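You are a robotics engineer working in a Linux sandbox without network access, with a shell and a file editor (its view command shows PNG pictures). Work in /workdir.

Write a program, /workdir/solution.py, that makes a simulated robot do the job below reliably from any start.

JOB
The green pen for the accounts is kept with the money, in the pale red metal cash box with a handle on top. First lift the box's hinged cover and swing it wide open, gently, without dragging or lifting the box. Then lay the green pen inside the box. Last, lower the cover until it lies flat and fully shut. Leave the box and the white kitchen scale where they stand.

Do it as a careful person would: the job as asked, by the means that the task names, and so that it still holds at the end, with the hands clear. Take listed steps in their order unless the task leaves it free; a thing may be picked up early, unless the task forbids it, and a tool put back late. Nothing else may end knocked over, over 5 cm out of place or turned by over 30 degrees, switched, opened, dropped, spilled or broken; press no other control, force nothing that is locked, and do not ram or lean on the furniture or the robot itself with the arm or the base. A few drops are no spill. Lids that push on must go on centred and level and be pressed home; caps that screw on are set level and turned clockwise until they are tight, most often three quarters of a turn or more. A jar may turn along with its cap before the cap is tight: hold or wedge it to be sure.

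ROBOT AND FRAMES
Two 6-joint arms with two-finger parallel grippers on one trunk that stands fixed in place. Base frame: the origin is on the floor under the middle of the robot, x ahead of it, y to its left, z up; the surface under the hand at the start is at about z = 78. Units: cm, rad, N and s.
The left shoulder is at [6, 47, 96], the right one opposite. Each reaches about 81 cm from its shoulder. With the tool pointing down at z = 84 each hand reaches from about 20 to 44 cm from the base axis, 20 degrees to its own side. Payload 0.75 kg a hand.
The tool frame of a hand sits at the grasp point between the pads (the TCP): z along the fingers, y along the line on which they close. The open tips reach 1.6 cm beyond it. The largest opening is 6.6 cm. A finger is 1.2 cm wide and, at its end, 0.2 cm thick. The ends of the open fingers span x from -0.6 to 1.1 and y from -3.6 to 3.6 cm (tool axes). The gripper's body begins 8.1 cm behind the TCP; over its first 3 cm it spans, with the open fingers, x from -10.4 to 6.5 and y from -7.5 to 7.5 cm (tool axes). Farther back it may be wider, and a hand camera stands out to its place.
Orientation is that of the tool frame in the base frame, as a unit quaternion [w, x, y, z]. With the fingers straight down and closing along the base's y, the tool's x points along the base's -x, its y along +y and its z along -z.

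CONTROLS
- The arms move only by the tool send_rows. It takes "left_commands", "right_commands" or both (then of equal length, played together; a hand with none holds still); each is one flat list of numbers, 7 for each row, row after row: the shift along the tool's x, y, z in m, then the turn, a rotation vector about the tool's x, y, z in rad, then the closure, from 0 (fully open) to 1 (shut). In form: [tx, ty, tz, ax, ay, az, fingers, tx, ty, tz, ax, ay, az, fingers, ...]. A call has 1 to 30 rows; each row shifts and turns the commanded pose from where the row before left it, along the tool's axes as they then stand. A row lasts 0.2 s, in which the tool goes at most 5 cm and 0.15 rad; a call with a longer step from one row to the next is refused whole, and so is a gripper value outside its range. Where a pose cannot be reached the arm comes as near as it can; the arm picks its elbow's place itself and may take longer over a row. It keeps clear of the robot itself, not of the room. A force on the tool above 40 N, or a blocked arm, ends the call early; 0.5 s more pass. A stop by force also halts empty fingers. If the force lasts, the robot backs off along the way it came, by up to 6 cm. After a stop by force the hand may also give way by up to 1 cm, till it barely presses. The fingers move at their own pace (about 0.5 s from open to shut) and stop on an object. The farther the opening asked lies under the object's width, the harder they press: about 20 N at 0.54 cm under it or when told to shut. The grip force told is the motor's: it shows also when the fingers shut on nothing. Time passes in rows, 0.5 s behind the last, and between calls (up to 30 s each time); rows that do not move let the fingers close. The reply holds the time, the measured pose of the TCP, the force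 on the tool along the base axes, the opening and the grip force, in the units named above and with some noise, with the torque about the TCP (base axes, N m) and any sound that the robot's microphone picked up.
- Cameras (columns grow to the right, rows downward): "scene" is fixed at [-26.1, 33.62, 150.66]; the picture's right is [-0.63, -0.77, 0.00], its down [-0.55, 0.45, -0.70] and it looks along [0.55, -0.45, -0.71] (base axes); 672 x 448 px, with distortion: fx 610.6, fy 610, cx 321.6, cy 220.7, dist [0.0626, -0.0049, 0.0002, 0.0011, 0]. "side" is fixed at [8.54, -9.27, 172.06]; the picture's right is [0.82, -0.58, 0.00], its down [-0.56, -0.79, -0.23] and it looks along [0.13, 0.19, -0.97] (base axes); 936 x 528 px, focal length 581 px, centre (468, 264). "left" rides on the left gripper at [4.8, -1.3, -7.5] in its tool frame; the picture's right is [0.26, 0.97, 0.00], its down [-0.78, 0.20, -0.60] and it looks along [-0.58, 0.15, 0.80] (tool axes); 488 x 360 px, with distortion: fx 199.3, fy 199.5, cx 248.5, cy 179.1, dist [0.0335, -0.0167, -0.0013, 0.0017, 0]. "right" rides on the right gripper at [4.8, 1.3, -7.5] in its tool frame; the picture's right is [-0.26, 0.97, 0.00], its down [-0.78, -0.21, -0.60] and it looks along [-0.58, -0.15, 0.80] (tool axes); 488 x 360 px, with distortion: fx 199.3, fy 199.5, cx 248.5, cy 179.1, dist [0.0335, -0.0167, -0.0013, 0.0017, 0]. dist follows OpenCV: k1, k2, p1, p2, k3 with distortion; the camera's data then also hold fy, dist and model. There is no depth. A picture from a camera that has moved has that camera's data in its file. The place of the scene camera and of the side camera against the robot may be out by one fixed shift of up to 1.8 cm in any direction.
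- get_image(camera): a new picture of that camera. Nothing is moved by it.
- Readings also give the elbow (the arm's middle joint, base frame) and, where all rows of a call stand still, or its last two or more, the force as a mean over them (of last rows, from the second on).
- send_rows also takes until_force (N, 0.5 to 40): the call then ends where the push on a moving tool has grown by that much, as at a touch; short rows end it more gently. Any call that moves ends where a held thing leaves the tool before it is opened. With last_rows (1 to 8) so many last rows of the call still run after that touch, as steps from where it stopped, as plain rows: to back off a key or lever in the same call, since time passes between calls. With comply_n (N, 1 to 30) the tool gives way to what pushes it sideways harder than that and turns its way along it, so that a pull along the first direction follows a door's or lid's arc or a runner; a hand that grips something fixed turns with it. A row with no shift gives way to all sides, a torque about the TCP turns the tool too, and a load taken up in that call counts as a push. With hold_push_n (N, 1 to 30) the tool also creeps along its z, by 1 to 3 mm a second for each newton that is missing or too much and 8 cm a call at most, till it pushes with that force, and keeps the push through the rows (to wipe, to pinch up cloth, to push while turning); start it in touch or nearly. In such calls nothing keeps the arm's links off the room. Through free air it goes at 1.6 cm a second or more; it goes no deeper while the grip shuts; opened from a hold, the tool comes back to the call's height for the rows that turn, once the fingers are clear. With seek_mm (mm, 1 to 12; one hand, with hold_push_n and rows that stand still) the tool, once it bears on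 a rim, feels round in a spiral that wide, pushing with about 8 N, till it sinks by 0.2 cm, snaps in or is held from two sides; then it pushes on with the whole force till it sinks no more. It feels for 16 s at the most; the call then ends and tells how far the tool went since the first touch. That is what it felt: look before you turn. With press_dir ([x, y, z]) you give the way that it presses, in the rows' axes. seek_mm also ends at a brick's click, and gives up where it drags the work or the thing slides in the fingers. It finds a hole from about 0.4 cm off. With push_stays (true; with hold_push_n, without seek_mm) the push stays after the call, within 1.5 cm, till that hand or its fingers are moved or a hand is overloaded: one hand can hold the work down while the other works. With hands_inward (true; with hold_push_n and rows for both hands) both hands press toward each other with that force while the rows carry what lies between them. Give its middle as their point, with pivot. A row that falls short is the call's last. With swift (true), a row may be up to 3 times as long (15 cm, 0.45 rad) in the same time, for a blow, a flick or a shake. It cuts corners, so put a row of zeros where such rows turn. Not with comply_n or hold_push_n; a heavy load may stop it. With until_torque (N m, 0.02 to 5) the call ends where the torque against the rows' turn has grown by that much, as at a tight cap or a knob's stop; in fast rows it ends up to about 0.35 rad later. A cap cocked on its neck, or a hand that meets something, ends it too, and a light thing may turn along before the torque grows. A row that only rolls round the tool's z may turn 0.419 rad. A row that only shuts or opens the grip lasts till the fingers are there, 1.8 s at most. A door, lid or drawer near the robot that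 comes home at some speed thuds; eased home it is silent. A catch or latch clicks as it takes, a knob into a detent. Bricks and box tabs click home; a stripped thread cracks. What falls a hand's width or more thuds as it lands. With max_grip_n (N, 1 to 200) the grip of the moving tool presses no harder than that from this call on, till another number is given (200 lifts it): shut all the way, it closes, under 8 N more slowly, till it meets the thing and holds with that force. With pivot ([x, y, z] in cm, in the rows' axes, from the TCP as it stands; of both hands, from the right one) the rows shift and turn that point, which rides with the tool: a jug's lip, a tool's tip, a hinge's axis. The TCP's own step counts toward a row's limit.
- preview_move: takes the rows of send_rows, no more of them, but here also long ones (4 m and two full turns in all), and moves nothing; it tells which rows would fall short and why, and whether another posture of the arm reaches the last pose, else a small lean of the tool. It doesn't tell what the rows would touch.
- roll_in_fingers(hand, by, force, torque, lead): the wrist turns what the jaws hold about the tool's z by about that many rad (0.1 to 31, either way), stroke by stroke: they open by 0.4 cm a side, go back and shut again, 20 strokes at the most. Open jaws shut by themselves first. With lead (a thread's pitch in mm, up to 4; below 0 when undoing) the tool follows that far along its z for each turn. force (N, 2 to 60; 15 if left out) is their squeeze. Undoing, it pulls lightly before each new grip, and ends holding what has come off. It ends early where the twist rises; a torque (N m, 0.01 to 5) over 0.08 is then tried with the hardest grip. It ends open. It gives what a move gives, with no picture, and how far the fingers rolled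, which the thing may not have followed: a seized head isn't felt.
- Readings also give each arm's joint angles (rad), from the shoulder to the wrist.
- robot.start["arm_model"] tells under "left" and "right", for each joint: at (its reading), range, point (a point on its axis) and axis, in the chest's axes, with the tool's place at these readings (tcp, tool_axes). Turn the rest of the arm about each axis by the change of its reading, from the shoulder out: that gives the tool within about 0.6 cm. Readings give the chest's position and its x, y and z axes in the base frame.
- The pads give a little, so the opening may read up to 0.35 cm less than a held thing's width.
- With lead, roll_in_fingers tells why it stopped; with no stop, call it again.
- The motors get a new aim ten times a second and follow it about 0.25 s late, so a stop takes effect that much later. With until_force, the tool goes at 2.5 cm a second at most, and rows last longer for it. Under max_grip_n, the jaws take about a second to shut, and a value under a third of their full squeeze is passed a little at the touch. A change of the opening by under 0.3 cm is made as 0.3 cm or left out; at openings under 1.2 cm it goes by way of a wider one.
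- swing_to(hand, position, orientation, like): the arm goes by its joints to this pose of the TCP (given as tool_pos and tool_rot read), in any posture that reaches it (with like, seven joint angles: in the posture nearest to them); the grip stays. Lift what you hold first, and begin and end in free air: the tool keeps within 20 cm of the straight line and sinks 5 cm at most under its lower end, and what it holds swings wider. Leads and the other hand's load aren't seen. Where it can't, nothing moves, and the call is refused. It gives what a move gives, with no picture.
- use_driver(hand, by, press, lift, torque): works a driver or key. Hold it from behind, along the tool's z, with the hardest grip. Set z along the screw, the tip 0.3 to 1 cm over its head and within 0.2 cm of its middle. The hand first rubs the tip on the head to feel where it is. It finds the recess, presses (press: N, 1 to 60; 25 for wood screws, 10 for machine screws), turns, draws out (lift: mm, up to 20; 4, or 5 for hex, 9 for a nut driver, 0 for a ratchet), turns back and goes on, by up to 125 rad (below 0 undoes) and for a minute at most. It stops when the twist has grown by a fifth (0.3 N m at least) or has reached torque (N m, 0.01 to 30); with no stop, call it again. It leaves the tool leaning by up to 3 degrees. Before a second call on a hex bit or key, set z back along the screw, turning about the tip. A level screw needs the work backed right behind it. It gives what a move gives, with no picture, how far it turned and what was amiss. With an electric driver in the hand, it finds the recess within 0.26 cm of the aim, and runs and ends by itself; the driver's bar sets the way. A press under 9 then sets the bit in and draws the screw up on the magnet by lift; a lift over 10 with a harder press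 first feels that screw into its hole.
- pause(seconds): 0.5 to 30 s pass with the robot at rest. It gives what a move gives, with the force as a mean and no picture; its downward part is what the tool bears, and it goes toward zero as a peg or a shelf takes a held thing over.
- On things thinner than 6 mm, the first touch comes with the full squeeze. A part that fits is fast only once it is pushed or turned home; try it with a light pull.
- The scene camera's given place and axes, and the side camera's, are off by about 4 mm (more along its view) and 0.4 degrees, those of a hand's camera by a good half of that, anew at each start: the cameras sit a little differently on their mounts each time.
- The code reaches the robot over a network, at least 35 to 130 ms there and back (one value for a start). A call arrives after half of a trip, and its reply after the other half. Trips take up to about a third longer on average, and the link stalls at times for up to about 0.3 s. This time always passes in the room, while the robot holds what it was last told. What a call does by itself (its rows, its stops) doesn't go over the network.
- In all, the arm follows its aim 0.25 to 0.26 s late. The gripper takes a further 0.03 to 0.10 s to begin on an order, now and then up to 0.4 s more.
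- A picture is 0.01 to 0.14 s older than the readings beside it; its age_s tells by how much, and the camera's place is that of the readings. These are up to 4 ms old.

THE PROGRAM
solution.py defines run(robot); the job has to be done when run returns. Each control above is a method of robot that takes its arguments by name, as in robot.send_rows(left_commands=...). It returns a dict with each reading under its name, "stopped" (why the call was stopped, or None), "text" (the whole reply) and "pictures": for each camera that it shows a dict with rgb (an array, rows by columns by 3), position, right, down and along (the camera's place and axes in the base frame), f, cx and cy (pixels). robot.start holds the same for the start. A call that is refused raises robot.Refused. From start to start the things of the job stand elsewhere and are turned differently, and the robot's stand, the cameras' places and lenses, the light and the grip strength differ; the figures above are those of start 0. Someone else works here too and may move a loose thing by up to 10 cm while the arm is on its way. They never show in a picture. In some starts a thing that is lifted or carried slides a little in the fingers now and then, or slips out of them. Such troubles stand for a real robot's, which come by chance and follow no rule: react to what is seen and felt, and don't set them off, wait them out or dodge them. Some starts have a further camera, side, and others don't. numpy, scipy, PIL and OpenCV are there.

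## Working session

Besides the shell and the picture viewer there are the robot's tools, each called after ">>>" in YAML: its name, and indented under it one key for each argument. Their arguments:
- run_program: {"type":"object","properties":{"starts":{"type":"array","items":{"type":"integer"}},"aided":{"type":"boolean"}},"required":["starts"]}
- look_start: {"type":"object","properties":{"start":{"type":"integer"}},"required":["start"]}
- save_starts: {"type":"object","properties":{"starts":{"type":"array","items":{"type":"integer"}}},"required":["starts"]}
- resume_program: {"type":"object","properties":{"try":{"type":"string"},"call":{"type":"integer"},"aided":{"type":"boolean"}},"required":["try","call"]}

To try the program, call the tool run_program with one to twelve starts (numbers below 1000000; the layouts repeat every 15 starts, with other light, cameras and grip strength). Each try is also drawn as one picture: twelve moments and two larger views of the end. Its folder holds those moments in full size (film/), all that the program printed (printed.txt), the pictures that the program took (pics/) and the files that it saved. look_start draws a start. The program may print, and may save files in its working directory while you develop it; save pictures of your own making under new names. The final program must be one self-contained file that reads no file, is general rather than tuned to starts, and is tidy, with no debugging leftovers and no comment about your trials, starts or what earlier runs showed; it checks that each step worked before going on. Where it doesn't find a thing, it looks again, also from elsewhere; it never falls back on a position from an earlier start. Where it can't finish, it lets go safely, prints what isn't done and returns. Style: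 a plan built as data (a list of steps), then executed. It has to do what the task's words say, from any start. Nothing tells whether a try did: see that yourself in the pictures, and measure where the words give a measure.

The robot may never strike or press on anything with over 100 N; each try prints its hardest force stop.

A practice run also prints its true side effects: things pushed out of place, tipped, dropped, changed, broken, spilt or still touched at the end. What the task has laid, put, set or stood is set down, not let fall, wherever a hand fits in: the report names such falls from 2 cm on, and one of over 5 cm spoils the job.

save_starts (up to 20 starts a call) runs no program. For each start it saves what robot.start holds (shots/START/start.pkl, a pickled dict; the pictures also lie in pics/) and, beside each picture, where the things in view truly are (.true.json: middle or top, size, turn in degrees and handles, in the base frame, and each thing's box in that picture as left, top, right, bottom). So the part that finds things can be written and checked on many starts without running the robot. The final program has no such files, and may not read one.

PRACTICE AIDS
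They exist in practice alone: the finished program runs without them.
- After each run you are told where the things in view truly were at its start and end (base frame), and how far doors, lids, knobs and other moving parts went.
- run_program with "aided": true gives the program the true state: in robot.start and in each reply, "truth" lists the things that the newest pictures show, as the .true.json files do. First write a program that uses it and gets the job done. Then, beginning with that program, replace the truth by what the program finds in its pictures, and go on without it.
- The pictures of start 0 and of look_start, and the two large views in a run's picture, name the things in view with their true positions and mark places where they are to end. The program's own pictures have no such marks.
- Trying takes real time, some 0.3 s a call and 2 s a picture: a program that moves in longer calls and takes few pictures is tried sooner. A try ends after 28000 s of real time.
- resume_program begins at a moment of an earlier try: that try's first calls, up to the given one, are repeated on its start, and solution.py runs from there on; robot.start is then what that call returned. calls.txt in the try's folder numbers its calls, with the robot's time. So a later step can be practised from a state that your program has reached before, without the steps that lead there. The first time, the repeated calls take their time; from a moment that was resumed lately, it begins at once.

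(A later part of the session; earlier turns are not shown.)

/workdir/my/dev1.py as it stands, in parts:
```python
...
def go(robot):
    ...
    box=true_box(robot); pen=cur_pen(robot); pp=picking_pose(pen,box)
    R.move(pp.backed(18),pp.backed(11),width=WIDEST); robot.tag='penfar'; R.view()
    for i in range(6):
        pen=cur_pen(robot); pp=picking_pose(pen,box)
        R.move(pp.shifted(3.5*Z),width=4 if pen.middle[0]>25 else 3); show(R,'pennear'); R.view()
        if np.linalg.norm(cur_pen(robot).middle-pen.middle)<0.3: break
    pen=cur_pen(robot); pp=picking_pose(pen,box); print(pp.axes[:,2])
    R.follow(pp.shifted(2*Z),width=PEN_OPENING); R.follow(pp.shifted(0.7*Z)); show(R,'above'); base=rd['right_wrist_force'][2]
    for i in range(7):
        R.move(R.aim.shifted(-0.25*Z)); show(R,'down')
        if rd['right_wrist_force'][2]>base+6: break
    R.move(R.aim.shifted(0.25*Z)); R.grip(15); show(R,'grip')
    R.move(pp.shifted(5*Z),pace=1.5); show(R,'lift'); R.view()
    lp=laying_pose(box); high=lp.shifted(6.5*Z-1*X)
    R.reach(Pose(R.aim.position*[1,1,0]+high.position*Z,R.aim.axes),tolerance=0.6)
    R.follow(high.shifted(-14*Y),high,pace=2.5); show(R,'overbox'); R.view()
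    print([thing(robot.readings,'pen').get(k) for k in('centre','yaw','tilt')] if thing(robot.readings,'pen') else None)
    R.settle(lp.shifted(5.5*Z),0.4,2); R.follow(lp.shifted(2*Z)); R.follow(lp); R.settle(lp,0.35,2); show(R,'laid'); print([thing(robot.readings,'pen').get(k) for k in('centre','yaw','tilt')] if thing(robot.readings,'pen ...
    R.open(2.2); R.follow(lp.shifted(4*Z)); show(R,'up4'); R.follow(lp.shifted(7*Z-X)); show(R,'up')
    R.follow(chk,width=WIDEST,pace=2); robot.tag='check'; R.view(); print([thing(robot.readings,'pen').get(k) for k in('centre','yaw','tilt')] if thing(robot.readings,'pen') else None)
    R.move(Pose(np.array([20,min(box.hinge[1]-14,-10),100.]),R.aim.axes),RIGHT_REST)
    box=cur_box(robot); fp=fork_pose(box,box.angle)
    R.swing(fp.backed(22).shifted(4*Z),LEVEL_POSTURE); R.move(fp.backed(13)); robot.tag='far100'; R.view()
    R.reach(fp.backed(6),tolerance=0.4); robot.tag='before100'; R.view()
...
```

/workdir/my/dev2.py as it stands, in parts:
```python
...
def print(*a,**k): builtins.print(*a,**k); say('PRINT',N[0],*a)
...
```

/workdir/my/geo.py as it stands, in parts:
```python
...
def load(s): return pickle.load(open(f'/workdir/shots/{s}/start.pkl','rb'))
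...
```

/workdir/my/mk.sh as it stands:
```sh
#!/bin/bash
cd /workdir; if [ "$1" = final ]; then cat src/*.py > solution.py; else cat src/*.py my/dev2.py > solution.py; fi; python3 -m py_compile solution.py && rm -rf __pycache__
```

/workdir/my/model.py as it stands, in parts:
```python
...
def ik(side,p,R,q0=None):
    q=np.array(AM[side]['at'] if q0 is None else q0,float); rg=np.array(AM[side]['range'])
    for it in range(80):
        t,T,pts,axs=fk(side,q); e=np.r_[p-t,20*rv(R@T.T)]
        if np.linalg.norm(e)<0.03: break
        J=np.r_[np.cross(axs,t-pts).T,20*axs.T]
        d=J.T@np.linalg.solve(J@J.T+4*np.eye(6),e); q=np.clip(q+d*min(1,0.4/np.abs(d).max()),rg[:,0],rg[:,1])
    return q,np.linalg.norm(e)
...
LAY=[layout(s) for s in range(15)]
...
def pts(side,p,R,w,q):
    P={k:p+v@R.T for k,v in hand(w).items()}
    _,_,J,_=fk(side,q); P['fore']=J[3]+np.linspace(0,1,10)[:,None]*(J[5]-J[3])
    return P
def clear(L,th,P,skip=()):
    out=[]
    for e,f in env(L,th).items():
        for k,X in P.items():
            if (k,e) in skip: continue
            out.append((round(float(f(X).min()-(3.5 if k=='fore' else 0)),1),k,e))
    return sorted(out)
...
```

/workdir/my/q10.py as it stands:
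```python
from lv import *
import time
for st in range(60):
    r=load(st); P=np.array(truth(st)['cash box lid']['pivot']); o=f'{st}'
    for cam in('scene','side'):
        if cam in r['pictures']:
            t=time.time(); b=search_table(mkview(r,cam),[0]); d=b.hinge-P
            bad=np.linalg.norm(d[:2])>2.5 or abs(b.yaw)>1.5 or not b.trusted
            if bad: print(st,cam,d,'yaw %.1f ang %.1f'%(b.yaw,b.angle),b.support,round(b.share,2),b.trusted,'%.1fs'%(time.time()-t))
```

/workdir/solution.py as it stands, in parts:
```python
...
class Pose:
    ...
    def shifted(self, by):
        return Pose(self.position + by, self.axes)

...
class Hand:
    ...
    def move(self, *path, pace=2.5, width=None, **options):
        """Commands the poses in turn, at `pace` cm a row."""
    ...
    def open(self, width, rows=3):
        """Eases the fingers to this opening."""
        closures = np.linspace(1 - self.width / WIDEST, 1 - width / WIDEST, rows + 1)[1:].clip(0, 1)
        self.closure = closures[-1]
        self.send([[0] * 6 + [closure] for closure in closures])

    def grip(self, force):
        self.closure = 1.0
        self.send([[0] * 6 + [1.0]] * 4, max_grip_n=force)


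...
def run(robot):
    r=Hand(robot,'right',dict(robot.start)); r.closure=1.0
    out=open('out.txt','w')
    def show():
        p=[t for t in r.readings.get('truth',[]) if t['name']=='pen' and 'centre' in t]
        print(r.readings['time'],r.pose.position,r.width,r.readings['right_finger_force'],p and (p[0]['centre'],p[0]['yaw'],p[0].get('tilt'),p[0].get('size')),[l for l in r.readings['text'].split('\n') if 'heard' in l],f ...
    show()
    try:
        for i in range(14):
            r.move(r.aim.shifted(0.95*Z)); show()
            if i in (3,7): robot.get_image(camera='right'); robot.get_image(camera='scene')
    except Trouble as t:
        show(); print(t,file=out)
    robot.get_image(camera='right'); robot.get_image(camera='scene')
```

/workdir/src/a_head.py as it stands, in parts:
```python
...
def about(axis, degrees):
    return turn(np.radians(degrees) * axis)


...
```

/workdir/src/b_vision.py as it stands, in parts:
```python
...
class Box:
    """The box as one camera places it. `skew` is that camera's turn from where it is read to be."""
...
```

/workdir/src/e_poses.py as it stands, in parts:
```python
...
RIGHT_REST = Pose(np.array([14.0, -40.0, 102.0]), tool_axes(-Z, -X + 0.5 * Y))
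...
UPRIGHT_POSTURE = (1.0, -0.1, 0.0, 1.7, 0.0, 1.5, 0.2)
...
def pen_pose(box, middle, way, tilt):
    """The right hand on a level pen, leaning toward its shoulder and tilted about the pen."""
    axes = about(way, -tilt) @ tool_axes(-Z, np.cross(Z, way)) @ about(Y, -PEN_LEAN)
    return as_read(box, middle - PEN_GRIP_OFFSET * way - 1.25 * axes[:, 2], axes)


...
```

```bash
cd /workdir && python3 - <<'E'
s=open('solution.py').read()
i=s.index("    try:\n        for i in range(14)")
s=s[:i]+'''    try:
        for i in range(7):
            r.move(r.aim.shifted(0.95*Z)); show()
        for i in range(16):
            r.readings.update(robot.get_image(camera='right' if i%2==0 else 'side')); show()
    except Trouble as t:
        show(); print(t,file=out)
'''
s=s.replace("for i in range(7):\n            r.move(r.aim.shifted(0.95*Z)); show()","for i in range(7):\n            r.move(r.aim.shifted(0.95*Z)); show()\n            if i==3: robot.get_image(camera='right'); robot.get_image(camera='scene')")
open('solution.py','w').write(s)
E
```

```text
(no output)
```

>>> resume_program:
  try: "runs/012_start68"
  call: 91
  aided: true

```text
start 68: the program ran to its end; ended at 111 s after 25 calls; force stops 0; side effects: order pen is still touched; picture: runs/014_start68/film.png
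truly, at the start (base frame, cm): cash box lid middle [44.9, -6.3, 84.7], turned to -0.0 degrees (shut 0.0, open 100.0); pen middle [29.5, -12.1, 78.5], turned -89.0 degrees; nasi lemak packet middle [46.5, 56.4, 114.3]; coriander drawer middle [58.2, -26.1, 102.4], slid to 0.0 (shut 0.0, open 11.3); cardamom drawer middle [58.2, -26.1, 111.9], slid to 0.0 (shut 0.0, open 11.3); cumin drawer middle [58.2, -13.8, 102.4], slid to 0.0 (shut 0.0, open 11.3); cloves drawer middle [58.2, -13.8, 111.9], slid to 0.0 (shut 0.0, open 11.3); coriander packet middle [60.0, -26.1, 100.9]; evaporated milk can middle [42.9, 47.5, 84.0], turned -95.0 degrees; cumin packet middle [60.0, -13.8, 100.9]; lychees can middle [43.1, 39.6, 84.0], turned -98.0 degrees; coconut jam can middle [42.9, 55.9, 84.0], turned -91.0 degrees; packet tray middle [52.0, 62.0, 113.1], turned -90.0 degrees; dried anchovies drawer middle [58.2, -26.1, 121.4], slid to 0.0 (shut 0.0, open 11.3); pepper drawer middle [58.2, -38.4, 102.4], slid to 0.0 (shut 0.0, open 11.3); sugar drawer middle [58.2, -13.8, 121.4], slid to 0.0 (shut 0.0, open 11.3)
truly, at the end (base frame, cm): cash box lid middle [53.2, -5.8, 91.3], turned to 91.7 degrees (shut 0.0, open 100.0); pen middle [29.3, -12.6, 83.5], turned -89.0 degrees; cash box top [45.3, -5.8, 78.3], turned -90.0 degrees; coin middle [41.2, -12.1, 78.5], turned -85.0 degrees; coin middle [41.4, -8.7, 78.5], turned -88.0 degrees; coin middle [41.1, -5.5, 78.5], turned -84.0 degrees; coin middle [45.0, -12.2, 78.5], turned -80.0 degrees; coin middle [44.8, -8.6, 78.5], turned -83.0 degrees; coin middle [41.1, -2.1, 78.5], turned -85.0 degrees; cash box middle [45.3, -5.8, 81.0], turned -90.0 degrees; coin middle [44.9, -5.4, 78.5], turned -80.0 degrees; coin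 middle [48.5, -12.0, 78.5], turned -88.0 degrees; coin middle [48.2, -8.7, 78.5], turned -96.0 degrees; coin middle [41.3, 1.2, 78.5], turned -82.0 degrees; coin middle [44.7, -1.9, 78.5], turned -79.0 degrees; coin middle [48.3, -5.2, 78.5], turned -92.0 degrees
truly, parts that move: cash box lid turns from 0 (shut) to 100 (open) degrees: -0 at the start, -0 to 91.7 on the way, 91.7 at the end; coriander drawer slides from 0 (shut) to 113 (open) mm: 0 at the start, 0 to 0 on the way, 0 at the end; cardamom drawer slides from 0 (shut) to 113 (open) mm: 0 at the start, 0 to 0 on the way, 0 at the end; cumin drawer slides from 0 (shut) to 113 (open) mm: 0 at the start, 0 to 0 on the way, 0 at the end; cloves drawer slides from 0 (shut) to 113 (open) mm: 0 at the start, 0 to 0 on the way, 0 at the end; dried anchovies drawer slides from 0 (shut) to 113 (open) mm: 0 at the start, 0 to 0 on the way, 0 at the end; pepper drawer slides from 0 (shut) to 113 (open) mm: 0 at the start, 0 to 0 on the way, 0 at the end; sugar drawer slides from 0 (shut) to 113 (open) mm: 0 at the start, 0 to 0 on the way, 0 at the end
```

```bash
cd /workdir && cat runs/014_start68/out.txt; ls runs/014_start68/pics | grep png
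```

```text
103.8 [ 29.88 -13.62  79.76] 0.93 15.1 ([29.8, -12.0, 78.5], -89.0, 1, [14.2, 1.2, 1.0]) []
104.6 [ 29.75 -13.78  79.77] 0.93 14.8 ([29.7, -12.2, 78.5], -89.0, 2, [14.2, 1.2, 1.0]) []
105.3 [ 29.5  -14.14  80.1 ] 0.93 14.6 ([29.4, -12.5, 78.8], -89.0, 2, [14.2, 1.2, 1.0]) []
106.1 [ 29.36 -14.27  80.92] 0.93 14.8 ([29.2, -12.7, 79.6], -89.0, 3, [14.2, 1.2, 1.0]) []
106.9 [ 29.4  -14.25  81.8 ] 0.93 14.3 ([29.3, -12.6, 80.6], -89.0, 3, [14.2, 1.2, 1.0]) []
107.8 [ 29.49 -14.15  82.81] 0.93 15.0 ([29.3, -12.5, 81.5], -89.0, 3, [14.2, 1.2, 1.0]) []
108.5 [ 29.49 -14.13  83.74] 0.93 14.9 ([29.3, -12.5, 82.5], -89.0, 3, [14.2, 1.2, 1.0]) []
109.3 [ 29.43 -14.23  84.7 ] 0.93 14.8 ([29.3, -12.6, 83.4], -89.0, 3, [14.2, 1.2, 1.0]) []
109.3 [ 29.43 -14.23  84.7 ] 0.93 14.8 ([29.3, -12.6, 83.4], -89.0, 3, [14.2, 1.2, 1.0]) []
109.3 [ 29.43 -14.23  84.7 ] 0.93 14.8 ([29.3, -12.6, 83.4], -89.0, 3, [14.2, 1.2, 1.0]) []
109.3 [ 29.43 -14.23  84.7 ] 0.93 14.8 ([29.3, -12.6, 83.5], -89.0, 3, [14.2, 1.2, 1.0]) []
109.3 [ 29.43 -14.23  84.7 ] 0.93 14.8 ([29.3, -12.6, 83.5], -89.0, 3, [14.2, 1.2, 1.0]) []
109.3 [ 29.43 -14.23  84.7 ] 0.93 14.8 ([29.3, -12.6, 83.5], -89.0, 3, [14.2, 1.2, 1.0]) []
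109.3 [ 29.43 -14.23  84.7 ] 0.93 14.8 ([29.3, -12.6, 83.5], -89.0, 3, [14.2, 1.2, 1.0]) []
109.3 [ 29.43 -14.23  84.7 ] 0.93 14.8 ([29.3, -12.6, 83.5], -89.0, 3, [14.2, 1.2, 1.0]) []
109.3 [ 29.43 -14.23  84.7 ] 0.93 14.8 ([29.3, -12.6, 83.5], -89.0, 3, [14.2, 1.2, 1.0]) []
109.3 [ 29.43 -14.23  84.7 ] 0.93 14.8 ([29.3, -12.6, 83.5], -89.0, 3, [14.2, 1.2, 1.0]) []
109.3 [ 29.43 -14.23  84.7 ] 0.93 14.8 ([29.3, -12.6, 83.5], -89.0, 3, [14.2, 1.2, 1.0]) []
109.3 [ 29.43 -14.23  84.7 ] 0.93 14.8 ([29.3, -12.6, 83.5], -89.0, 3, [14.2, 1.2, 1.0]) []
109.3 [ 29.43 -14.23  84.7 ] 0.93 14.8 ([29.3, -12.6, 83.5], -89.0, 3, [14.2, 1.2, 1.0]) []
109.3 [ 29.43 -14.23  84.7 ] 0.93 14.8 ([29.3, -12.6, 83.5], -89.0, 3, [14.2, 1.2, 1.0]) []
109.3 [ 29.43 -14.23  84.7 ] 0.93 14.8 ([29.3, -12.6, 83.5], -89.0, 3, [14.2, 1.2, 1.0]) []
109.3 [ 29.43 -14.23  84.7 ] 0.93 14.8 ([29.3, -12.6, 83.5], -89.0, 3, [14.2, 1.2, 1.0]) []
109.3 [ 29.43 -14.23  84.7 ] 0.93 14.8 ([29.3, -12.6, 83.5], -89.0, 3, [14.2, 1.2, 1.0]) []
115_right.png
116_scene.png
120_right.png
121_side.png
122_right.png
123_side.png
124_right.png
125_side.png
126_right.png
127_side.png
128_right.png
129_side.png
130_right.png
131_side.png
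132_right.png
133_side.png
134_right.png
135_side.png
```

```bash
cd /workdir && python3 - <<'E'
s=open('solution.py').read()
i=s.index("    try:\n        for i in range(7)")
s=s[:i]+'''    import time
    try:
        r.grip(5); show()
        r.move(r.aim.shifted(10.5*Z),pace=1.0); show()
        r.move(r.aim.shifted(3*Y),pace=1.0); show()
    except Trouble as t:
        show(); print(t,file=out)
    for i in range(2):
        r.readings.update(robot.pause(seconds=0.5)); show()
'''
open('solution.py','w').write(s)
E
```

```text
(no output)
```

>>> resume_program:
  try: "runs/012_start68"
  call: 90
  aided: true

```text
start 68: the program ran to its end; ended at 109 s after 4 calls; force stops 0; side effects: order pen was dropped, not set down; pen was let fall 73 cm into its place; picture: runs/015_start68/film.png
truly, at the start (base frame, cm): cash box lid middle [44.9, -6.3, 84.7], turned to -0.0 degrees (shut 0.0, open 100.0); pen middle [29.5, -12.1, 78.5], turned -89.0 degrees; nasi lemak packet middle [46.5, 56.4, 114.3]; coriander drawer middle [58.2, -26.1, 102.4], slid to 0.0 (shut 0.0, open 11.3); cardamom drawer middle [58.2, -26.1, 111.9], slid to 0.0 (shut 0.0, open 11.3); cumin drawer middle [58.2, -13.8, 102.4], slid to 0.0 (shut 0.0, open 11.3); cloves drawer middle [58.2, -13.8, 111.9], slid to 0.0 (shut 0.0, open 11.3); coriander packet middle [60.0, -26.1, 100.9]; evaporated milk can middle [42.9, 47.5, 84.0], turned -95.0 degrees; cumin packet middle [60.0, -13.8, 100.9]; lychees can middle [43.1, 39.6, 84.0], turned -98.0 degrees; coconut jam can middle [42.9, 55.9, 84.0], turned -91.0 degrees; packet tray middle [52.0, 62.0, 113.1], turned -90.0 degrees; dried anchovies drawer middle [58.2, -26.1, 121.4], slid to 0.0 (shut 0.0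, open 11.3); pepper drawer middle [58.2, -38.4, 102.4], slid to 0.0 (shut 0.0, open 11.3); sugar drawer middle [58.2, -13.8, 121.4], slid to 0.0 (shut 0.0, open 11.3)
truly, at the end (base frame, cm): cash box lid middle [53.2, -5.8, 91.3], turned to 91.7 degrees (shut 0.0, open 100.0); pen middle [19.2, -4.4, 5.2], turned 81.0 degrees; cash box top [45.3, -5.8, 78.3], turned -90.0 degrees; coin middle [45.0, -12.2, 78.5], turned -80.0 degrees; coin middle [44.8, -8.6, 78.5], turned -83.0 degrees; cash box middle [45.3, -5.8, 81.0], turned -90.0 degrees; coin middle [44.9, -5.4, 78.5], turned -80.0 degrees; coin middle [48.5, -12.0, 78.5], turned -88.0 degrees; coin middle [48.2, -8.7, 78.5], turned -96.0 degrees; coin middle [44.7, -1.9, 78.5], turned -79.0 degrees; coin middle [48.3, -5.2, 78.5], turned -92.0 degrees; coin middle [44.7, 1.1, 78.5], turned -86.0 degrees; coin middle [48.3, -2.1, 78.5], turned -83.0 degrees; coin middle [48.1, 1.4, 78.5], turned -98.0 degrees; kitchen scale tare button middle [46.4, -34.8, 79.9], slid to -0.0 (shut 0.0, open 0.2); kitchen scale middle [55.0, -29.3, 78.9], turned -90.0 degrees
truly, parts that move: cash box lid turns from 0 (shut) to 100 (open) degrees: -0 at the start, -0 to 91.7 on the way, 91.7 at the end; coriander drawer slides from 0 (shut) to 113 (open) mm: 0 at the start, 0 to 0 on the way, 0 at the end; cardamom drawer slides from 0 (shut) to 113 (open) mm: 0 at the start, 0 to 0 on the way, 0 at the end; cumin drawer slides from 0 (shut) to 113 (open) mm: 0 at the start, 0 to 0 on the way, 0 at the end; cloves drawer slides from 0 (shut) to 113 (open) mm: 0 at the start, 0 to 0 on the way, 0 at the end; dried anchovies drawer slides from 0 (shut) to 113 (open) mm: 0 at the start, 0 to 0 on the way, 0 at the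 end; pepper drawer slides from 0 (shut) to 113 (open) mm: 0 at the start, 0 to 0 on the way, 0 at the end; sugar drawer slides from 0 (shut) to 113 (open) mm: 0 at the start, 0 to 0 on the way, 0 at the end
```

```bash
cd /workdir && cat runs/015_start68/out.txt
```

```text
102.2 [ 29.92 -13.7   79.74] 1.44 0.0 ([29.6, -12.1, 78.5], -89.0, 0, [14.2, 1.2, 1.0]) []
103.8 [ 29.92 -13.61  79.77] 0.93 16.5 ([29.8, -12.1, 78.5], -89.0, 15, [14.2, 1.2, 1.0]) []
107.0 [ 29.42 -14.22  87.93] 0.0 0.0 ([19.2, -4.4, 5.2], 81.0, 54, [14.2, 1.2, 1.0]) ['heard: thud']
the right arm was stopped: stopped in row 11 (right hand): the held thing left the tool; the commanded pose is now the measured one
108.0 [ 29.42 -14.23  87.93] 0.0 0.0 ([19.2, -4.4, 5.2], 81.0, 54, [14.2, 1.2, 1.0]) []
109.1 [ 29.42 -14.23  87.93] 0.0 0.1 ([19.2, -4.4, 5.2], 81.0, 54, [14.2, 1.2, 1.0]) []
```

```bash
cd /workdir && python3 - <<'E'
import cv2,numpy as np
a=cv2.imread('runs/014_start68/pics/115_right.png'); b=cv2.imread('runs/014_start68/pics/116_scene.png'); c=cv2.imread('runs/014_start68/pics/121_side.png')
f=lambda im:cv2.resize((255*(im/255)**0.7).astype(np.uint8),None,fx=450/im.shape[0],fy=450/im.shape[0])
cv2.imwrite('my/t.png',np.hstack([f(a),f(b),f(c)]))
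E
```

```text
(no output)
```

View /workdir/my/t.png

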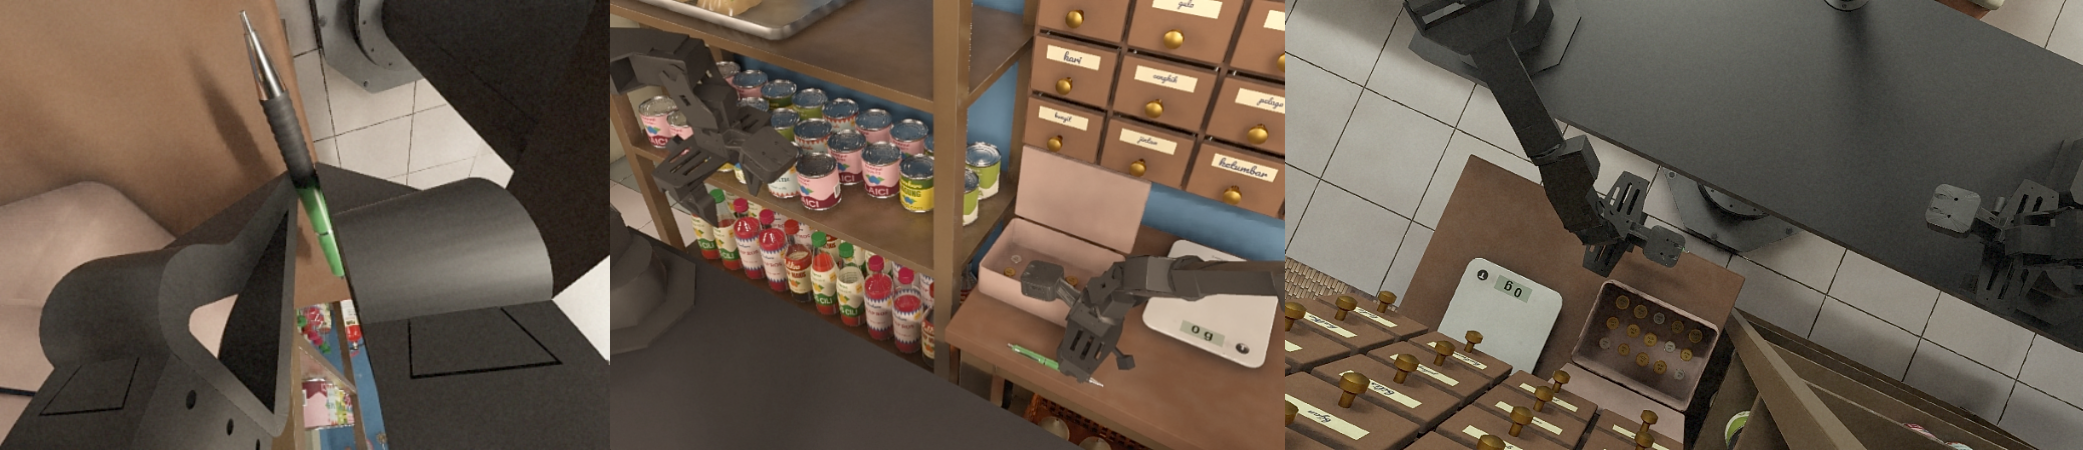

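```bash
cd /workdir && python3 - <<'E'
s=open('solution.py').read()
i=s.index("    import time")
s=s[:i]+'''    try:
        r.grip(15); show()
        r.move(r.aim.shifted(2.5*Z),r.aim.shifted(2.5*Z+5*X-12*Y),pace=1.0); show()
        r.move(r.aim.shifted(8*Z),pace=1.0); show()
        r.move(r.aim.shifted(3*Y),pace=1.0); show()
    except Trouble as t:
        show(); print(t,file=out)
    for i in range(2):
        r.readings.update(robot.pause(seconds=0.5)); show()
'''
open('solution.py','w').write(s)
E
```

```text
(no output)
```

>>> resume_program:
  try: "runs/012_start68"
  call: 90
  aided: true

```text
start 68: the program ran to its end; ended at 114 s after 6 calls; force stops 0; side effects: order pen is still touched; picture: runs/016_start68/film.png
truly, at the start (base frame, cm): cash box lid middle [44.9, -6.3, 84.7], turned to -0.0 degrees (shut 0.0, open 100.0); pen middle [29.5, -12.1, 78.5], turned -89.0 degrees; nasi lemak packet middle [46.5, 56.4, 114.3]; coriander drawer middle [58.2, -26.1, 102.4], slid to 0.0 (shut 0.0, open 11.3); cardamom drawer middle [58.2, -26.1, 111.9], slid to 0.0 (shut 0.0, open 11.3); cumin drawer middle [58.2, -13.8, 102.4], slid to 0.0 (shut 0.0, open 11.3); cloves drawer middle [58.2, -13.8, 111.9], slid to 0.0 (shut 0.0, open 11.3); coriander packet middle [60.0, -26.1, 100.9]; evaporated milk can middle [42.9, 47.5, 84.0], turned -95.0 degrees; cumin packet middle [60.0, -13.8, 100.9]; lychees can middle [43.1, 39.6, 84.0], turned -98.0 degrees; coconut jam can middle [42.9, 55.9, 84.0], turned -91.0 degrees; packet tray middle [52.0, 62.0, 113.1], turned -90.0 degrees; dried anchovies drawer middle [58.2, -26.1, 121.4], slid to 0.0 (shut 0.0, open 11.3); pepper drawer middle [58.2, -38.4, 102.4], slid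 to 0.0 (shut 0.0, open 11.3); sugar drawer middle [58.2, -13.8, 121.4], slid to 0.0 (shut 0.0, open 11.3)
truly, at the end (base frame, cm): cash box lid middle [53.2, -5.8, 91.3], turned to 91.7 degrees (shut 0.0, open 100.0); pen middle [34.3, -21.2, 88.7], turned -89.0 degrees; cash box top [45.3, -5.8, 78.3], turned -90.0 degrees; coin middle [41.2, -12.1, 78.5], turned -85.0 degrees; coin middle [45.0, -12.2, 78.5], turned -80.0 degrees; kitchen scale tare button middle [46.4, -34.8, 79.9], slid to -0.0 (shut 0.0, open 0.2); coin middle [41.4, -8.7, 78.5], turned -88.0 degrees; coin middle [44.8, -8.6, 78.5], turned -83.0 degrees; coin middle [48.5, -12.0, 78.5], turned -88.0 degrees; coin middle [41.1, -5.5, 78.5], turned -84.0 degrees; cash box middle [45.3, -5.8, 81.0], turned -90.0 degrees; coin middle [48.2, -8.7, 78.5], turned -96.0 degrees; coin middle [44.9, -5.4, 78.5], turned -80.0 degrees; kitchen scale middle [55.0, -29.3, 78.9], turned -90.0 degrees; coin middle [41.1, -2.1, 78.5], turned -85.0 degrees; coin middle [48.3, -5.2, 78.5], turned -92.0 degrees
truly, parts that move: cash box lid turns from 0 (shut) to 100 (open) degrees: -0 at the start, -0 to 91.7 on the way, 91.7 at the end; coriander drawer slides from 0 (shut) to 113 (open) mm: 0 at the start, 0 to 0 on the way, 0 at the end; cardamom drawer slides from 0 (shut) to 113 (open) mm: 0 at the start, 0 to 0 on the way, 0 at the end; cumin drawer slides from 0 (shut) to 113 (open) mm: 0 at the start, 0 to 0 on the way, 0 at the end; cloves drawer slides from 0 (shut) to 113 (open) mm: 0 at the start, 0 to 0 on the way, 0 at the end; dried anchovies drawer slides from 0 (shut) to 113 (open) mm: 0 at the start, 0 to 0 on the way, 0 at the end; pepper drawer slides from 0 (shut) to 113 (open)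 mm: 0 at the start, 0 to 0 on the way, 0 at the end; sugar drawer slides from 0 (shut) to 113 (open) mm: 0 at the start, 0 to 0 on the way, 0 at the end
```

```bash
cd /workdir && cat runs/016_start68/out.txt
```

```text
102.2 [ 29.92 -13.7   79.74] 1.44 0.0 ([29.6, -12.1, 78.5], -89.0, 0, [14.2, 1.2, 1.0]) []
103.8 [ 29.88 -13.6   79.76] 0.93 14.8 ([29.8, -12.0, 78.5], -89.0, 1, [14.2, 1.2, 1.0]) []
107.8 [ 34.5  -25.76  81.18] 0.93 14.6 ([34.4, -24.1, 80.0], -89.0, 2, [14.2, 1.2, 1.0]) []
110.1 [ 34.3  -25.92  88.82] 0.93 14.8 ([34.1, -24.2, 87.6], -89.0, 3, [14.2, 1.2, 1.0]) []
111.5 [ 34.42 -23.05  89.92] 0.93 14.3 ([34.3, -21.3, 88.7], -89.0, 2, [14.2, 1.2, 1.0]) []
112.6 [ 34.43 -23.01  89.92] 0.93 14.8 ([34.3, -21.3, 88.7], -89.0, 2, [14.2, 1.2, 1.0]) []
113.6 [ 34.46 -22.98  89.97] 0.93 14.9 ([34.3, -21.2, 88.7], -89.0, 2, [14.2, 1.2, 1.0]) []
```

```bash
cd /workdir && python3 - <<'E'
s=open('solution.py').read()
i=s.index("    try:\n        r.grip(15)")
s=s[:i]+'''    import time
    try:
        for i in range(7):
            r.move(r.aim.shifted(0.95*Z))
            if i==3: robot.get_image(camera='right'); robot.get_image(camera='scene')
        show()
        for i in range(70):
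            time.sleep(0.025)
            r.readings.update(robot.get_image(camera='right')); show()
    except Trouble as t:
        show(); print(t,file=out)
'''
open('solution.py','w').write(s)
E
```

```text
(no output)
```

>>> resume_program:
  try: "runs/012_start68"
  call: 91
  aided: true

```text
start 68: the program ran to its end; ended at 117 s after 79 calls; force stops 0; side effects: order pen is still touched; picture: runs/017_start68/film.png
truly, at the start (base frame, cm): cash box lid middle [44.9, -6.3, 84.7], turned to -0.0 degrees (shut 0.0, open 100.0); pen middle [29.5, -12.1, 78.5], turned -89.0 degrees; nasi lemak packet middle [46.5, 56.4, 114.3]; coriander drawer middle [58.2, -26.1, 102.4], slid to 0.0 (shut 0.0, open 11.3); cardamom drawer middle [58.2, -26.1, 111.9], slid to 0.0 (shut 0.0, open 11.3); cumin drawer middle [58.2, -13.8, 102.4], slid to 0.0 (shut 0.0, open 11.3); cloves drawer middle [58.2, -13.8, 111.9], slid to 0.0 (shut 0.0, open 11.3); coriander packet middle [60.0, -26.1, 100.9]; evaporated milk can middle [42.9, 47.5, 84.0], turned -95.0 degrees; cumin packet middle [60.0, -13.8, 100.9]; lychees can middle [43.1, 39.6, 84.0], turned -98.0 degrees; coconut jam can middle [42.9, 55.9, 84.0], turned -91.0 degrees; packet tray middle [52.0, 62.0, 113.1], turned -90.0 degrees; dried anchovies drawer middle [58.2, -26.1, 121.4], slid to 0.0 (shut 0.0, open 11.3); pepper drawer middle [58.2, -38.4, 102.4], slid to 0.0 (shut 0.0, open 11.3); sugar drawer middle [58.2, -13.8, 121.4], slid to 0.0 (shut 0.0, open 11.3)
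truly, at the end (base frame, cm): cash box lid middle [53.2, -5.8, 91.3], turned to 91.7 degrees (shut 0.0, open 100.0); pen middle [29.4, -12.5, 83.7], turned -89.0 degrees; cash box top [45.3, -5.8, 78.3], turned -90.0 degrees; coin middle [41.2, -12.1, 78.5], turned -85.0 degrees; coin middle [41.4, -8.7, 78.5], turned -88.0 degrees; coin middle [41.1, -5.5, 78.5], turned -84.0 degrees; coin middle [45.0, -12.2, 78.5], turned -80.0 degrees; coin middle [44.8, -8.6, 78.5], turned -83.0 degrees; coin middle [41.1, -2.1, 78.5], turned -85.0 degrees; cash box middle [45.3, -5.8, 81.0], turned -90.0 degrees; coin middle [44.9, -5.4, 78.5], turned -80.0 degrees; coin middle [48.5, -12.0, 78.5], turned -88.0 degrees; coin middle [41.3, 1.2, 78.5], turned -82.0 degrees; coin middle [48.2, -8.7, 78.5], turned -96.0 degrees; coin middle [44.7, -1.9, 78.5], turned -79.0 degrees; coin middle [48.3, -5.2, 78.5], turned -92.0 degrees
truly, parts that move: cash box lid turns from 0 (shut) to 100 (open) degrees: -0 at the start, -0 to 91.7 on the way, 91.7 at the end; coriander drawer slides from 0 (shut) to 113 (open) mm: 0 at the start, 0 to 0 on the way, 0 at the end; cardamom drawer slides from 0 (shut) to 113 (open) mm: 0 at the start, 0 to 0 on the way, 0 at the end; cumin drawer slides from 0 (shut) to 113 (open) mm: 0 at the start, 0 to 0 on the way, 0 at the end; cloves drawer slides from 0 (shut) to 113 (open) mm: 0 at the start, 0 to 0 on the way, 0 at the end; dried anchovies drawer slides from 0 (shut) to 113 (open) mm: 0 at the start, 0 to 0 on the way, 0 at the end; pepper drawer slides from 0 (shut) to 113 (open) mm: 0 at the start, 0 to 0 on the way, 0 at the end; sugar drawer slides from 0 (shut) to 113 (open) mm: 0 at the start, 0 to 0 on the way, 0 at the end
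```

```bash
cd /workdir && sed 's/, \[14.2, 1.2, 1.0\]//' runs/017_start68/out.txt | awk '{k=$0; sub(/^[^(]*/,"",k); if (k!=p || NR%10==0) print; p=k}'
```

```text
103.8 [ 29.88 -13.62  79.76] 0.93 15.1 ([29.8, -12.0, 78.5], -89.0, 1) []
109.4 [ 29.43 -14.24  84.66] 0.93 14.8 ([29.3, -12.6, 83.4], -89.0, 3) []
109.4 [ 29.43 -14.24  84.66] 0.93 14.8 ([29.3, -12.6, 83.4], -89.0, 3) []
109.4 [ 29.43 -14.24  84.66] 0.93 14.8 ([29.3, -12.6, 83.5], -89.0, 3) []
109.4 [ 29.43 -14.24  84.66] 0.93 14.8 ([29.3, -12.6, 83.5], -89.0, 3) []
109.4 [ 29.43 -14.24  84.66] 0.93 14.8 ([29.3, -12.5, 83.5], -89.0, 3) []
109.4 [ 29.43 -14.24  84.66] 0.93 14.8 ([29.3, -12.5, 83.5], -89.0, 2) []
109.4 [ 29.43 -14.24  84.66] 0.93 14.8 ([29.3, -12.5, 83.6], -89.0, 2) []
109.4 [ 29.43 -14.24  84.66] 0.93 14.8 ([29.3, -12.5, 83.6], -89.0, 2) []
109.4 [ 29.43 -14.24  84.66] 0.93 14.8 ([29.3, -12.5, 83.6], -89.0, 2) []
109.4 [ 29.43 -14.24  84.66] 0.93 14.8 ([29.4, -12.5, 83.6], -89.0, 2) []
109.4 [ 29.43 -14.24  84.66] 0.93 14.8 ([29.4, -12.5, 83.6], -89.0, 2) []
109.4 [ 29.43 -14.24  84.66] 0.93 14.8 ([29.4, -12.5, 83.7], -89.0, 2) []
109.4 [ 29.43 -14.24  84.66] 0.93 14.8 ([29.4, -12.5, 83.7], -89.0, 2) []
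```

```bash
cd /workdir/my && cat model.py | head -70; cat m4.py; python3 - <<'E'
import pickle
s=pickle.load(open('../shots/0/start.pkl','rb'))
for j in s['arm_model']['right']['joints'] if 'joints' in s['arm_model']['right'] else [s['arm_model']['right']]: print(j)
E
```

```text
import sys; sys.path.insert(0,'/workdir/my')
from geo import *
from xlib import unit,frame,rv,Rv
AM=load(0)['arm_model']
def fk(side,q):
    m=AM[side]; R=np.eye(3); t=np.zeros(3); pts=[];axs=[]
    for i in range(7):
        a=np.array(m['axis'][i]); p=np.array(m['point'][i])
        pts.append(R@p+t+[0,0,96]); axs.append(R@a)
        if i==2: continue
        Q=Rv(unit(a)*(q[i]-m['at'][i])); t=R@(p-Q@p)+t; R=R@Q
    return R@m['tcp']+t+[0,0,96], R@np.array(m['tool_axes']).T, np.array(pts), np.array(axs)
def ik(side,p,R,q0=None):
    q=np.array(AM[side]['at'] if q0 is None else q0,float); rg=np.array(AM[side]['range'])
    for it in range(80):
        t,T,pts,axs=fk(side,q); e=np.r_[p-t,20*rv(R@T.T)]
        if np.linalg.norm(e)<0.03: break
        J=np.r_[np.cross(axs,t-pts).T,20*axs.T]
        d=J.T@np.linalg.solve(J@J.T+4*np.eye(6),e); q=np.clip(q+d*min(1,0.4/np.abs(d).max()),rg[:,0],rg[:,1])
    return q,np.linalg.norm(e)
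def grid(xs,ys,zs): return np.array([[x,y,z] for x in xs for y in ys for z in zs],float)
def hand(w):
    ls=np.linspace; P={}
    f=[]
    for z in ls(1.6,-8.1,9):
        k=min(1,(1.6-z)/6.6); hw=0.6+2.2*k; th=0.25+2.6*k
        for s in(-1,1): f.append(grid([-hw+.2,.2,hw+.2],[s*w/2,s*(w/2+th)],[z]))
    P['fing']=np.vstack(f)
    P['rail']=grid([-2.8,0,2.8],ls(-7.5,7.5,9),[-8.1,-10.5])
    P['mount']=grid([-10.4,-8,-5],[-2.3,0,2.3],[-8.1,-10.5,-13])
    P['cube']=grid([4,6.5],[-2.6,0,2.6],[-7.6,-10])
    P['wrist']=grid([-3,0,3],[-3,0,3],[-13,-17,-21,-23])
    return P
def sdbox(X,lo,hi):
    d=np.maximum(np.array(lo)-X,X-np.array(hi)); return np.linalg.norm(np.maximum(d,0),axis=1)+np.minimum(d.max(1),0)
def layout(s):
    T=truth(s); dr=[t for t in T.values() if 'drawer' in t['name']]
    kx=dr[0]['handles'][0][0]; y0=min(t['centre'][1] for t in dr)
    if s%15==8: y0=-38.4
    return dict(kx=kx,y0=y0,P=np.array(T['cash box lid']['pivot']),pen=np.array(T['pen']['centre']),pyaw=T['pen']['yaw'])
LAY=[layout(s) for s in range(15)]
def env(L,th):
    kx,y0,P=L['kx'],L['y0'],L['P']; Q=Rv([0,np.radians(th),0])
    return {'cab':lambda X:np.minimum(sdbox(X,[kx+2.3,y0-6,99],[99,y0+43,200]),sdbox(X,[kx+3.5,y0-7,98.4],[99,y0+44,200])),
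     'knob':lambda X:sdbox(X,[kx-0.6,y0-1.2,100.7],[99,y0+38.2,200]),
     'shelf':lambda X:sdbox(X,[kx-12.7,y0+46,0],[99,200,200]),
     'table':lambda X:X[:,2]-78,
     'scale':lambda X:sdbox(X,[kx-7,y0-1.5,0],[kx+15.5,y0+15,80]),
     'plat':lambda X:sdbox(X,[-30,-70,0],[18,70,83.5]),
     'body':lambda X:sdbox(X-P,[-14.1,-10,-6],[-0.1,10,-0.1]),
     'lid':lambda X:sdbox((X-P)@Q,[-14.3,-10.2,0],[0,10.2,1.2]),
     }
def pts(side,p,R,w,q):
    P={k:p+v@R.T for k,v in hand(w).items()}
    _,_,J,_=fk(side,q); P['fore']=J[3]+np.linspace(0,1,10)[:,None]*(J[5]-J[3])
    return P
def clear(L,th,P,skip=()):
    out=[]
    for e,f in env(L,th).items():
        for k,X in P.items():
            if (k,e) in skip: continue
            out.append((round(float(f(X).min()-(3.5 if k=='fore' else 0)),1),k,e))
    return sorted(out)
def lidpt(L,th,a,y,h): return L['P']+Rv([0,np.radians(th),0])@[-a,y,h]
def RL(phi,psi):
    t=np.radians(phi); R=frame([np.sin(t),0,-np.cos(t)],[np.cos(t),0,np.sin(t)]); return R@Rv([0,-np.radians(psi),0])
def RF(gam,pitch,roll):
    g,p=np.radians([gam,pitch]); z=[np.cos(g)*np.cos(p),np.sin(g)*np.cos(p),-np.sin(p)]
    return frame(z,[-np.sin(g),np.cos(g),0])@Rv([0,0,np.radians(roll)])
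if __name__=='__main__':
from m2 import *
def P_(p,R,q):
    P={k:p+v@R.T for k,v in dense(6.6).items()}; J=fk('right',q)[2]; P['fore']=J[3]+np.linspace(0,1,10)[:,None]*(J[5]-J[3]); return P
res=[]
for rest in((18,-36,102),(14,-40,102)):
  RP=Pose(np.array(rest,float),RIGHT_REST.axes); q0,e0=ik('right',RP.position,RP.axes,UPRIGHT_POSTURE)
  for loc in((-20,-26,14),(-24,-24,14),(-24,-20,16),(-28,-22,16)):
   for ang in(28,60):
    cs=[];hh=[];es=[];qq=[]
    for s in(0,3,8,9,12,13):
        L=LAY[s]; b=Box(L['P']); st=Pose(b.point(loc),fork_pose(b,ang).axes); q1,e=ik('right',st.position,st.axes,LEVEL_POSTURE); es.append(e); qq.append(q1[5])
        both=cKDTree(np.vstack([chk('left',L,30,handle_pose(b,30),1)[3],chk('left',L,0,watching_pose(b),6.6)[3]]))
        for t in np.linspace(0,1,9):
            q=q0+(q1-q0)*t; p,R,_,_=fk('right',q); P=P_(p,R,q); cs.append(clear(L,91,P)[0]+(s,)); hh.append(both.query(np.vstack(list(P.values())))[0].min())
    print(rest,loc,ang,'e%.1f'%max(es),'q6',np.round(qq,1),min(cs),min(c for c in cs+[(99,0,'knob')] if c[2]in('knob','cab')),'hh%.0f'%min(hh))
{'at': [1.08245, 0.49532, 0.0, 0.85556, 0.00227, 1.80711, 1.08176], 'range': [[-3.05433, 3.05433], [-1.81514, 1.22173], [0.0, 0.0], [0.03491, 3.10669], [-3.05433, 3.05433], [-1.8326, 2.19911], [-3.05433, 3.05433]], 'point': [[6.0, -47.0, -4.81], [6.0, -47.0, 0.0], [6.0, -47.0, 0.0], [15.15, -29.78, 23.56], [24.3, -12.54, 27.93], [28.88, -3.92, 30.11], [28.78, -4.06, 19.64]], 'axis': [[0.0, 0.0, 1.0], [-0.8831, 0.4691, 0.0], [0.0, 0.0, 0.0], [-0.8831, 0.4691, 0.0], [0.4578, 0.8619, 0.2182], [-0.8834, 0.4687, 0.0021], [-0.0096, -0.0134, -0.9999]], 'slides': [False, False, False, False, False, False, False], 'tcp': [28.7, -4.19, 10.14], 'tool_axes': [[-1.0, -0.0004, 0.0088], [-0.0005, 0.9999,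 -0.0134], [-0.0088, -0.0134, -0.9999]]}
```

```bash
cd /workdir && my/mk.sh && cd my && head -12 m2.py && cat > m5.py <<'E'
from m2 import *
for s,xy in((0,(21,-6)),(1,(29,-10)),(12,(28,-41)),(3,(38,-23)),(13,(32,-12)),(8,(33,-8))):
    L=LAY[s]; b=Box(L['P']); q0,e=ik('right',RIGHT_REST.position,RIGHT_REST.axes,UPRIGHT_POSTURE); out=[]
    for w in(-60,-30,0,30,90,150,180,210):
        way=about(Z,w)@X; q=q0
        for ww in np.linspace(90,w,5):
            P=pen_pose(b,np.array([*xy,78.5]),about(Z,ww)@X,0); q,e=ik('right',P.position,P.axes,q)
        c=clear(L,91,pts('right',P.position,P.axes,2.8,q),skip=[('fing','table')])[0]
        out.append(f"{w}: e{e:.0f} q7 {q[6]:.1f} {c[0]}{c[1][:2]}-{c[2][:3]}")
    print(s,' | '.join(out))
E
python3 m5.py
```

```text
from s6 import *
import model,glob
from scipy.spatial import cKDTree
G={}; exec(''.join(open(f).read() for f in sorted(glob.glob('/workdir/src/[a-e]_*.py'))),G); globals().update({k:v for k,v in G.items() if k not in('unit','gap')})
def chk(side,L,th,pose,w,q0=None,skip=()):
    q,e=ik(side,pose.position,pose.axes,q0)
    P={k:pose.position+v@pose.axes.T for k,v in dense(w).items()}; J=fk(side,q)[2]; P['fore']=J[3]+np.linspace(0,1,10)[:,None]*(J[5]-J[3])
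    return q,e,clear(L,th,P,skip),np.vstack(list(P.values()))
def path(a,b,n=8):
    tw=turn_vector(a.axes.T@b.axes); return [Pose(a.position+(b.position-a.position)*t,a.axes@turn(tw*t)) for t in np.linspace(0,1,n)]
if __name__=='__main__':
  for s,L in enumerate(LAY):
0 -60: e0 q7 2.5 -1.9fi-pla | -30: e0 q7 2.1 -2.3fi-pla | 0: e0 q7 1.7 -1.4fi-pla | 30: e0 q7 1.1 -2.3fi-pla | 90: e0 q7 -0.7 -0.6fi-pla | 150: e0 q7 -1.8 2.0fi-pla | 180: e0 q7 -2.2 2.6ra-bod | 210: e0 q7 -2.6 0.3fi-bod
1 -60: e0 q7 2.3 1.1fi-bod | -30: e0 q7 1.9 1.7cu-pla | 0: e0 q7 1.5 1.7cu-pla | 30: e0 q7 0.9 1.7cu-pla | 90: e0 q7 -1.0 0.4fi-bod | 150: e0 q7 -2.0 -1.9fi-bod | 180: e0 q7 -2.4 -1.1fi-bod | 210: e0 q7 -2.8 -1.4fi-bod
12 -60: e0 q7 2.1 3.0cu-pla | -30: e0 q7 -1.4 1.6cu-pla | 0: e0 q7 1.1 1.6cu-pla | 30: e0 q7 -1.1 1.6cu-pla | 90: e0 q7 -2.1 4.0ra-pla | 150: e0 q7 -2.7 4.6fi-sca | 180: e0 q7 -3.0 5.1cu-sca | 210: e4 q7 -3.1 4.6fi-sca
3 -60: e0 q7 2.1 4.6ra-bod | -30: e0 q7 1.7 7.1cu-tab | 0: e0 q7 1.2 7.1cu-tab | 30: e0 q7 0.3 7.1cu-tab | 90: e0 q7 -1.5 7.1cu-tab | 150: e0 q7 -2.3 4.6fi-sca | 180: e0 q7 -2.7 5.1cu-sca | 210: e0 q7 -3.1 4.6fi-sca
13 -60: e0 q7 2.3 4.2ra-bod | -30: e0 q7 1.9 4.1cu-pla | 0: e0 q7 1.4 4.0cu-pla | 30: e0 q7 0.7 4.1cu-pla | 90: e0 q7 -1.1 7.1cu-tab | 150: e0 q7 -2.1 5.2cu-sca | 180: e0 q7 -2.4 5.2cu-sca | 210: e0 q7 -2.8 4.0ra-bod
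8 -60: e0 q7 2.3 2.0fi-bod | -30: e0 q7 1.8 3.8fi-bod | 0: e0 q7 1.4 4.9cu-pla | 30: e0 q7 0.7 3.8fi-bod | 90: e0 q7 -1.0 0.8fi-bod | 150: e0 q7 -2.0 -1.2fi-bod | 180: e0 q7 -2.4 -0.9fi-bod | 210: e0 q7 -2.8 -1.2fi-bod
```

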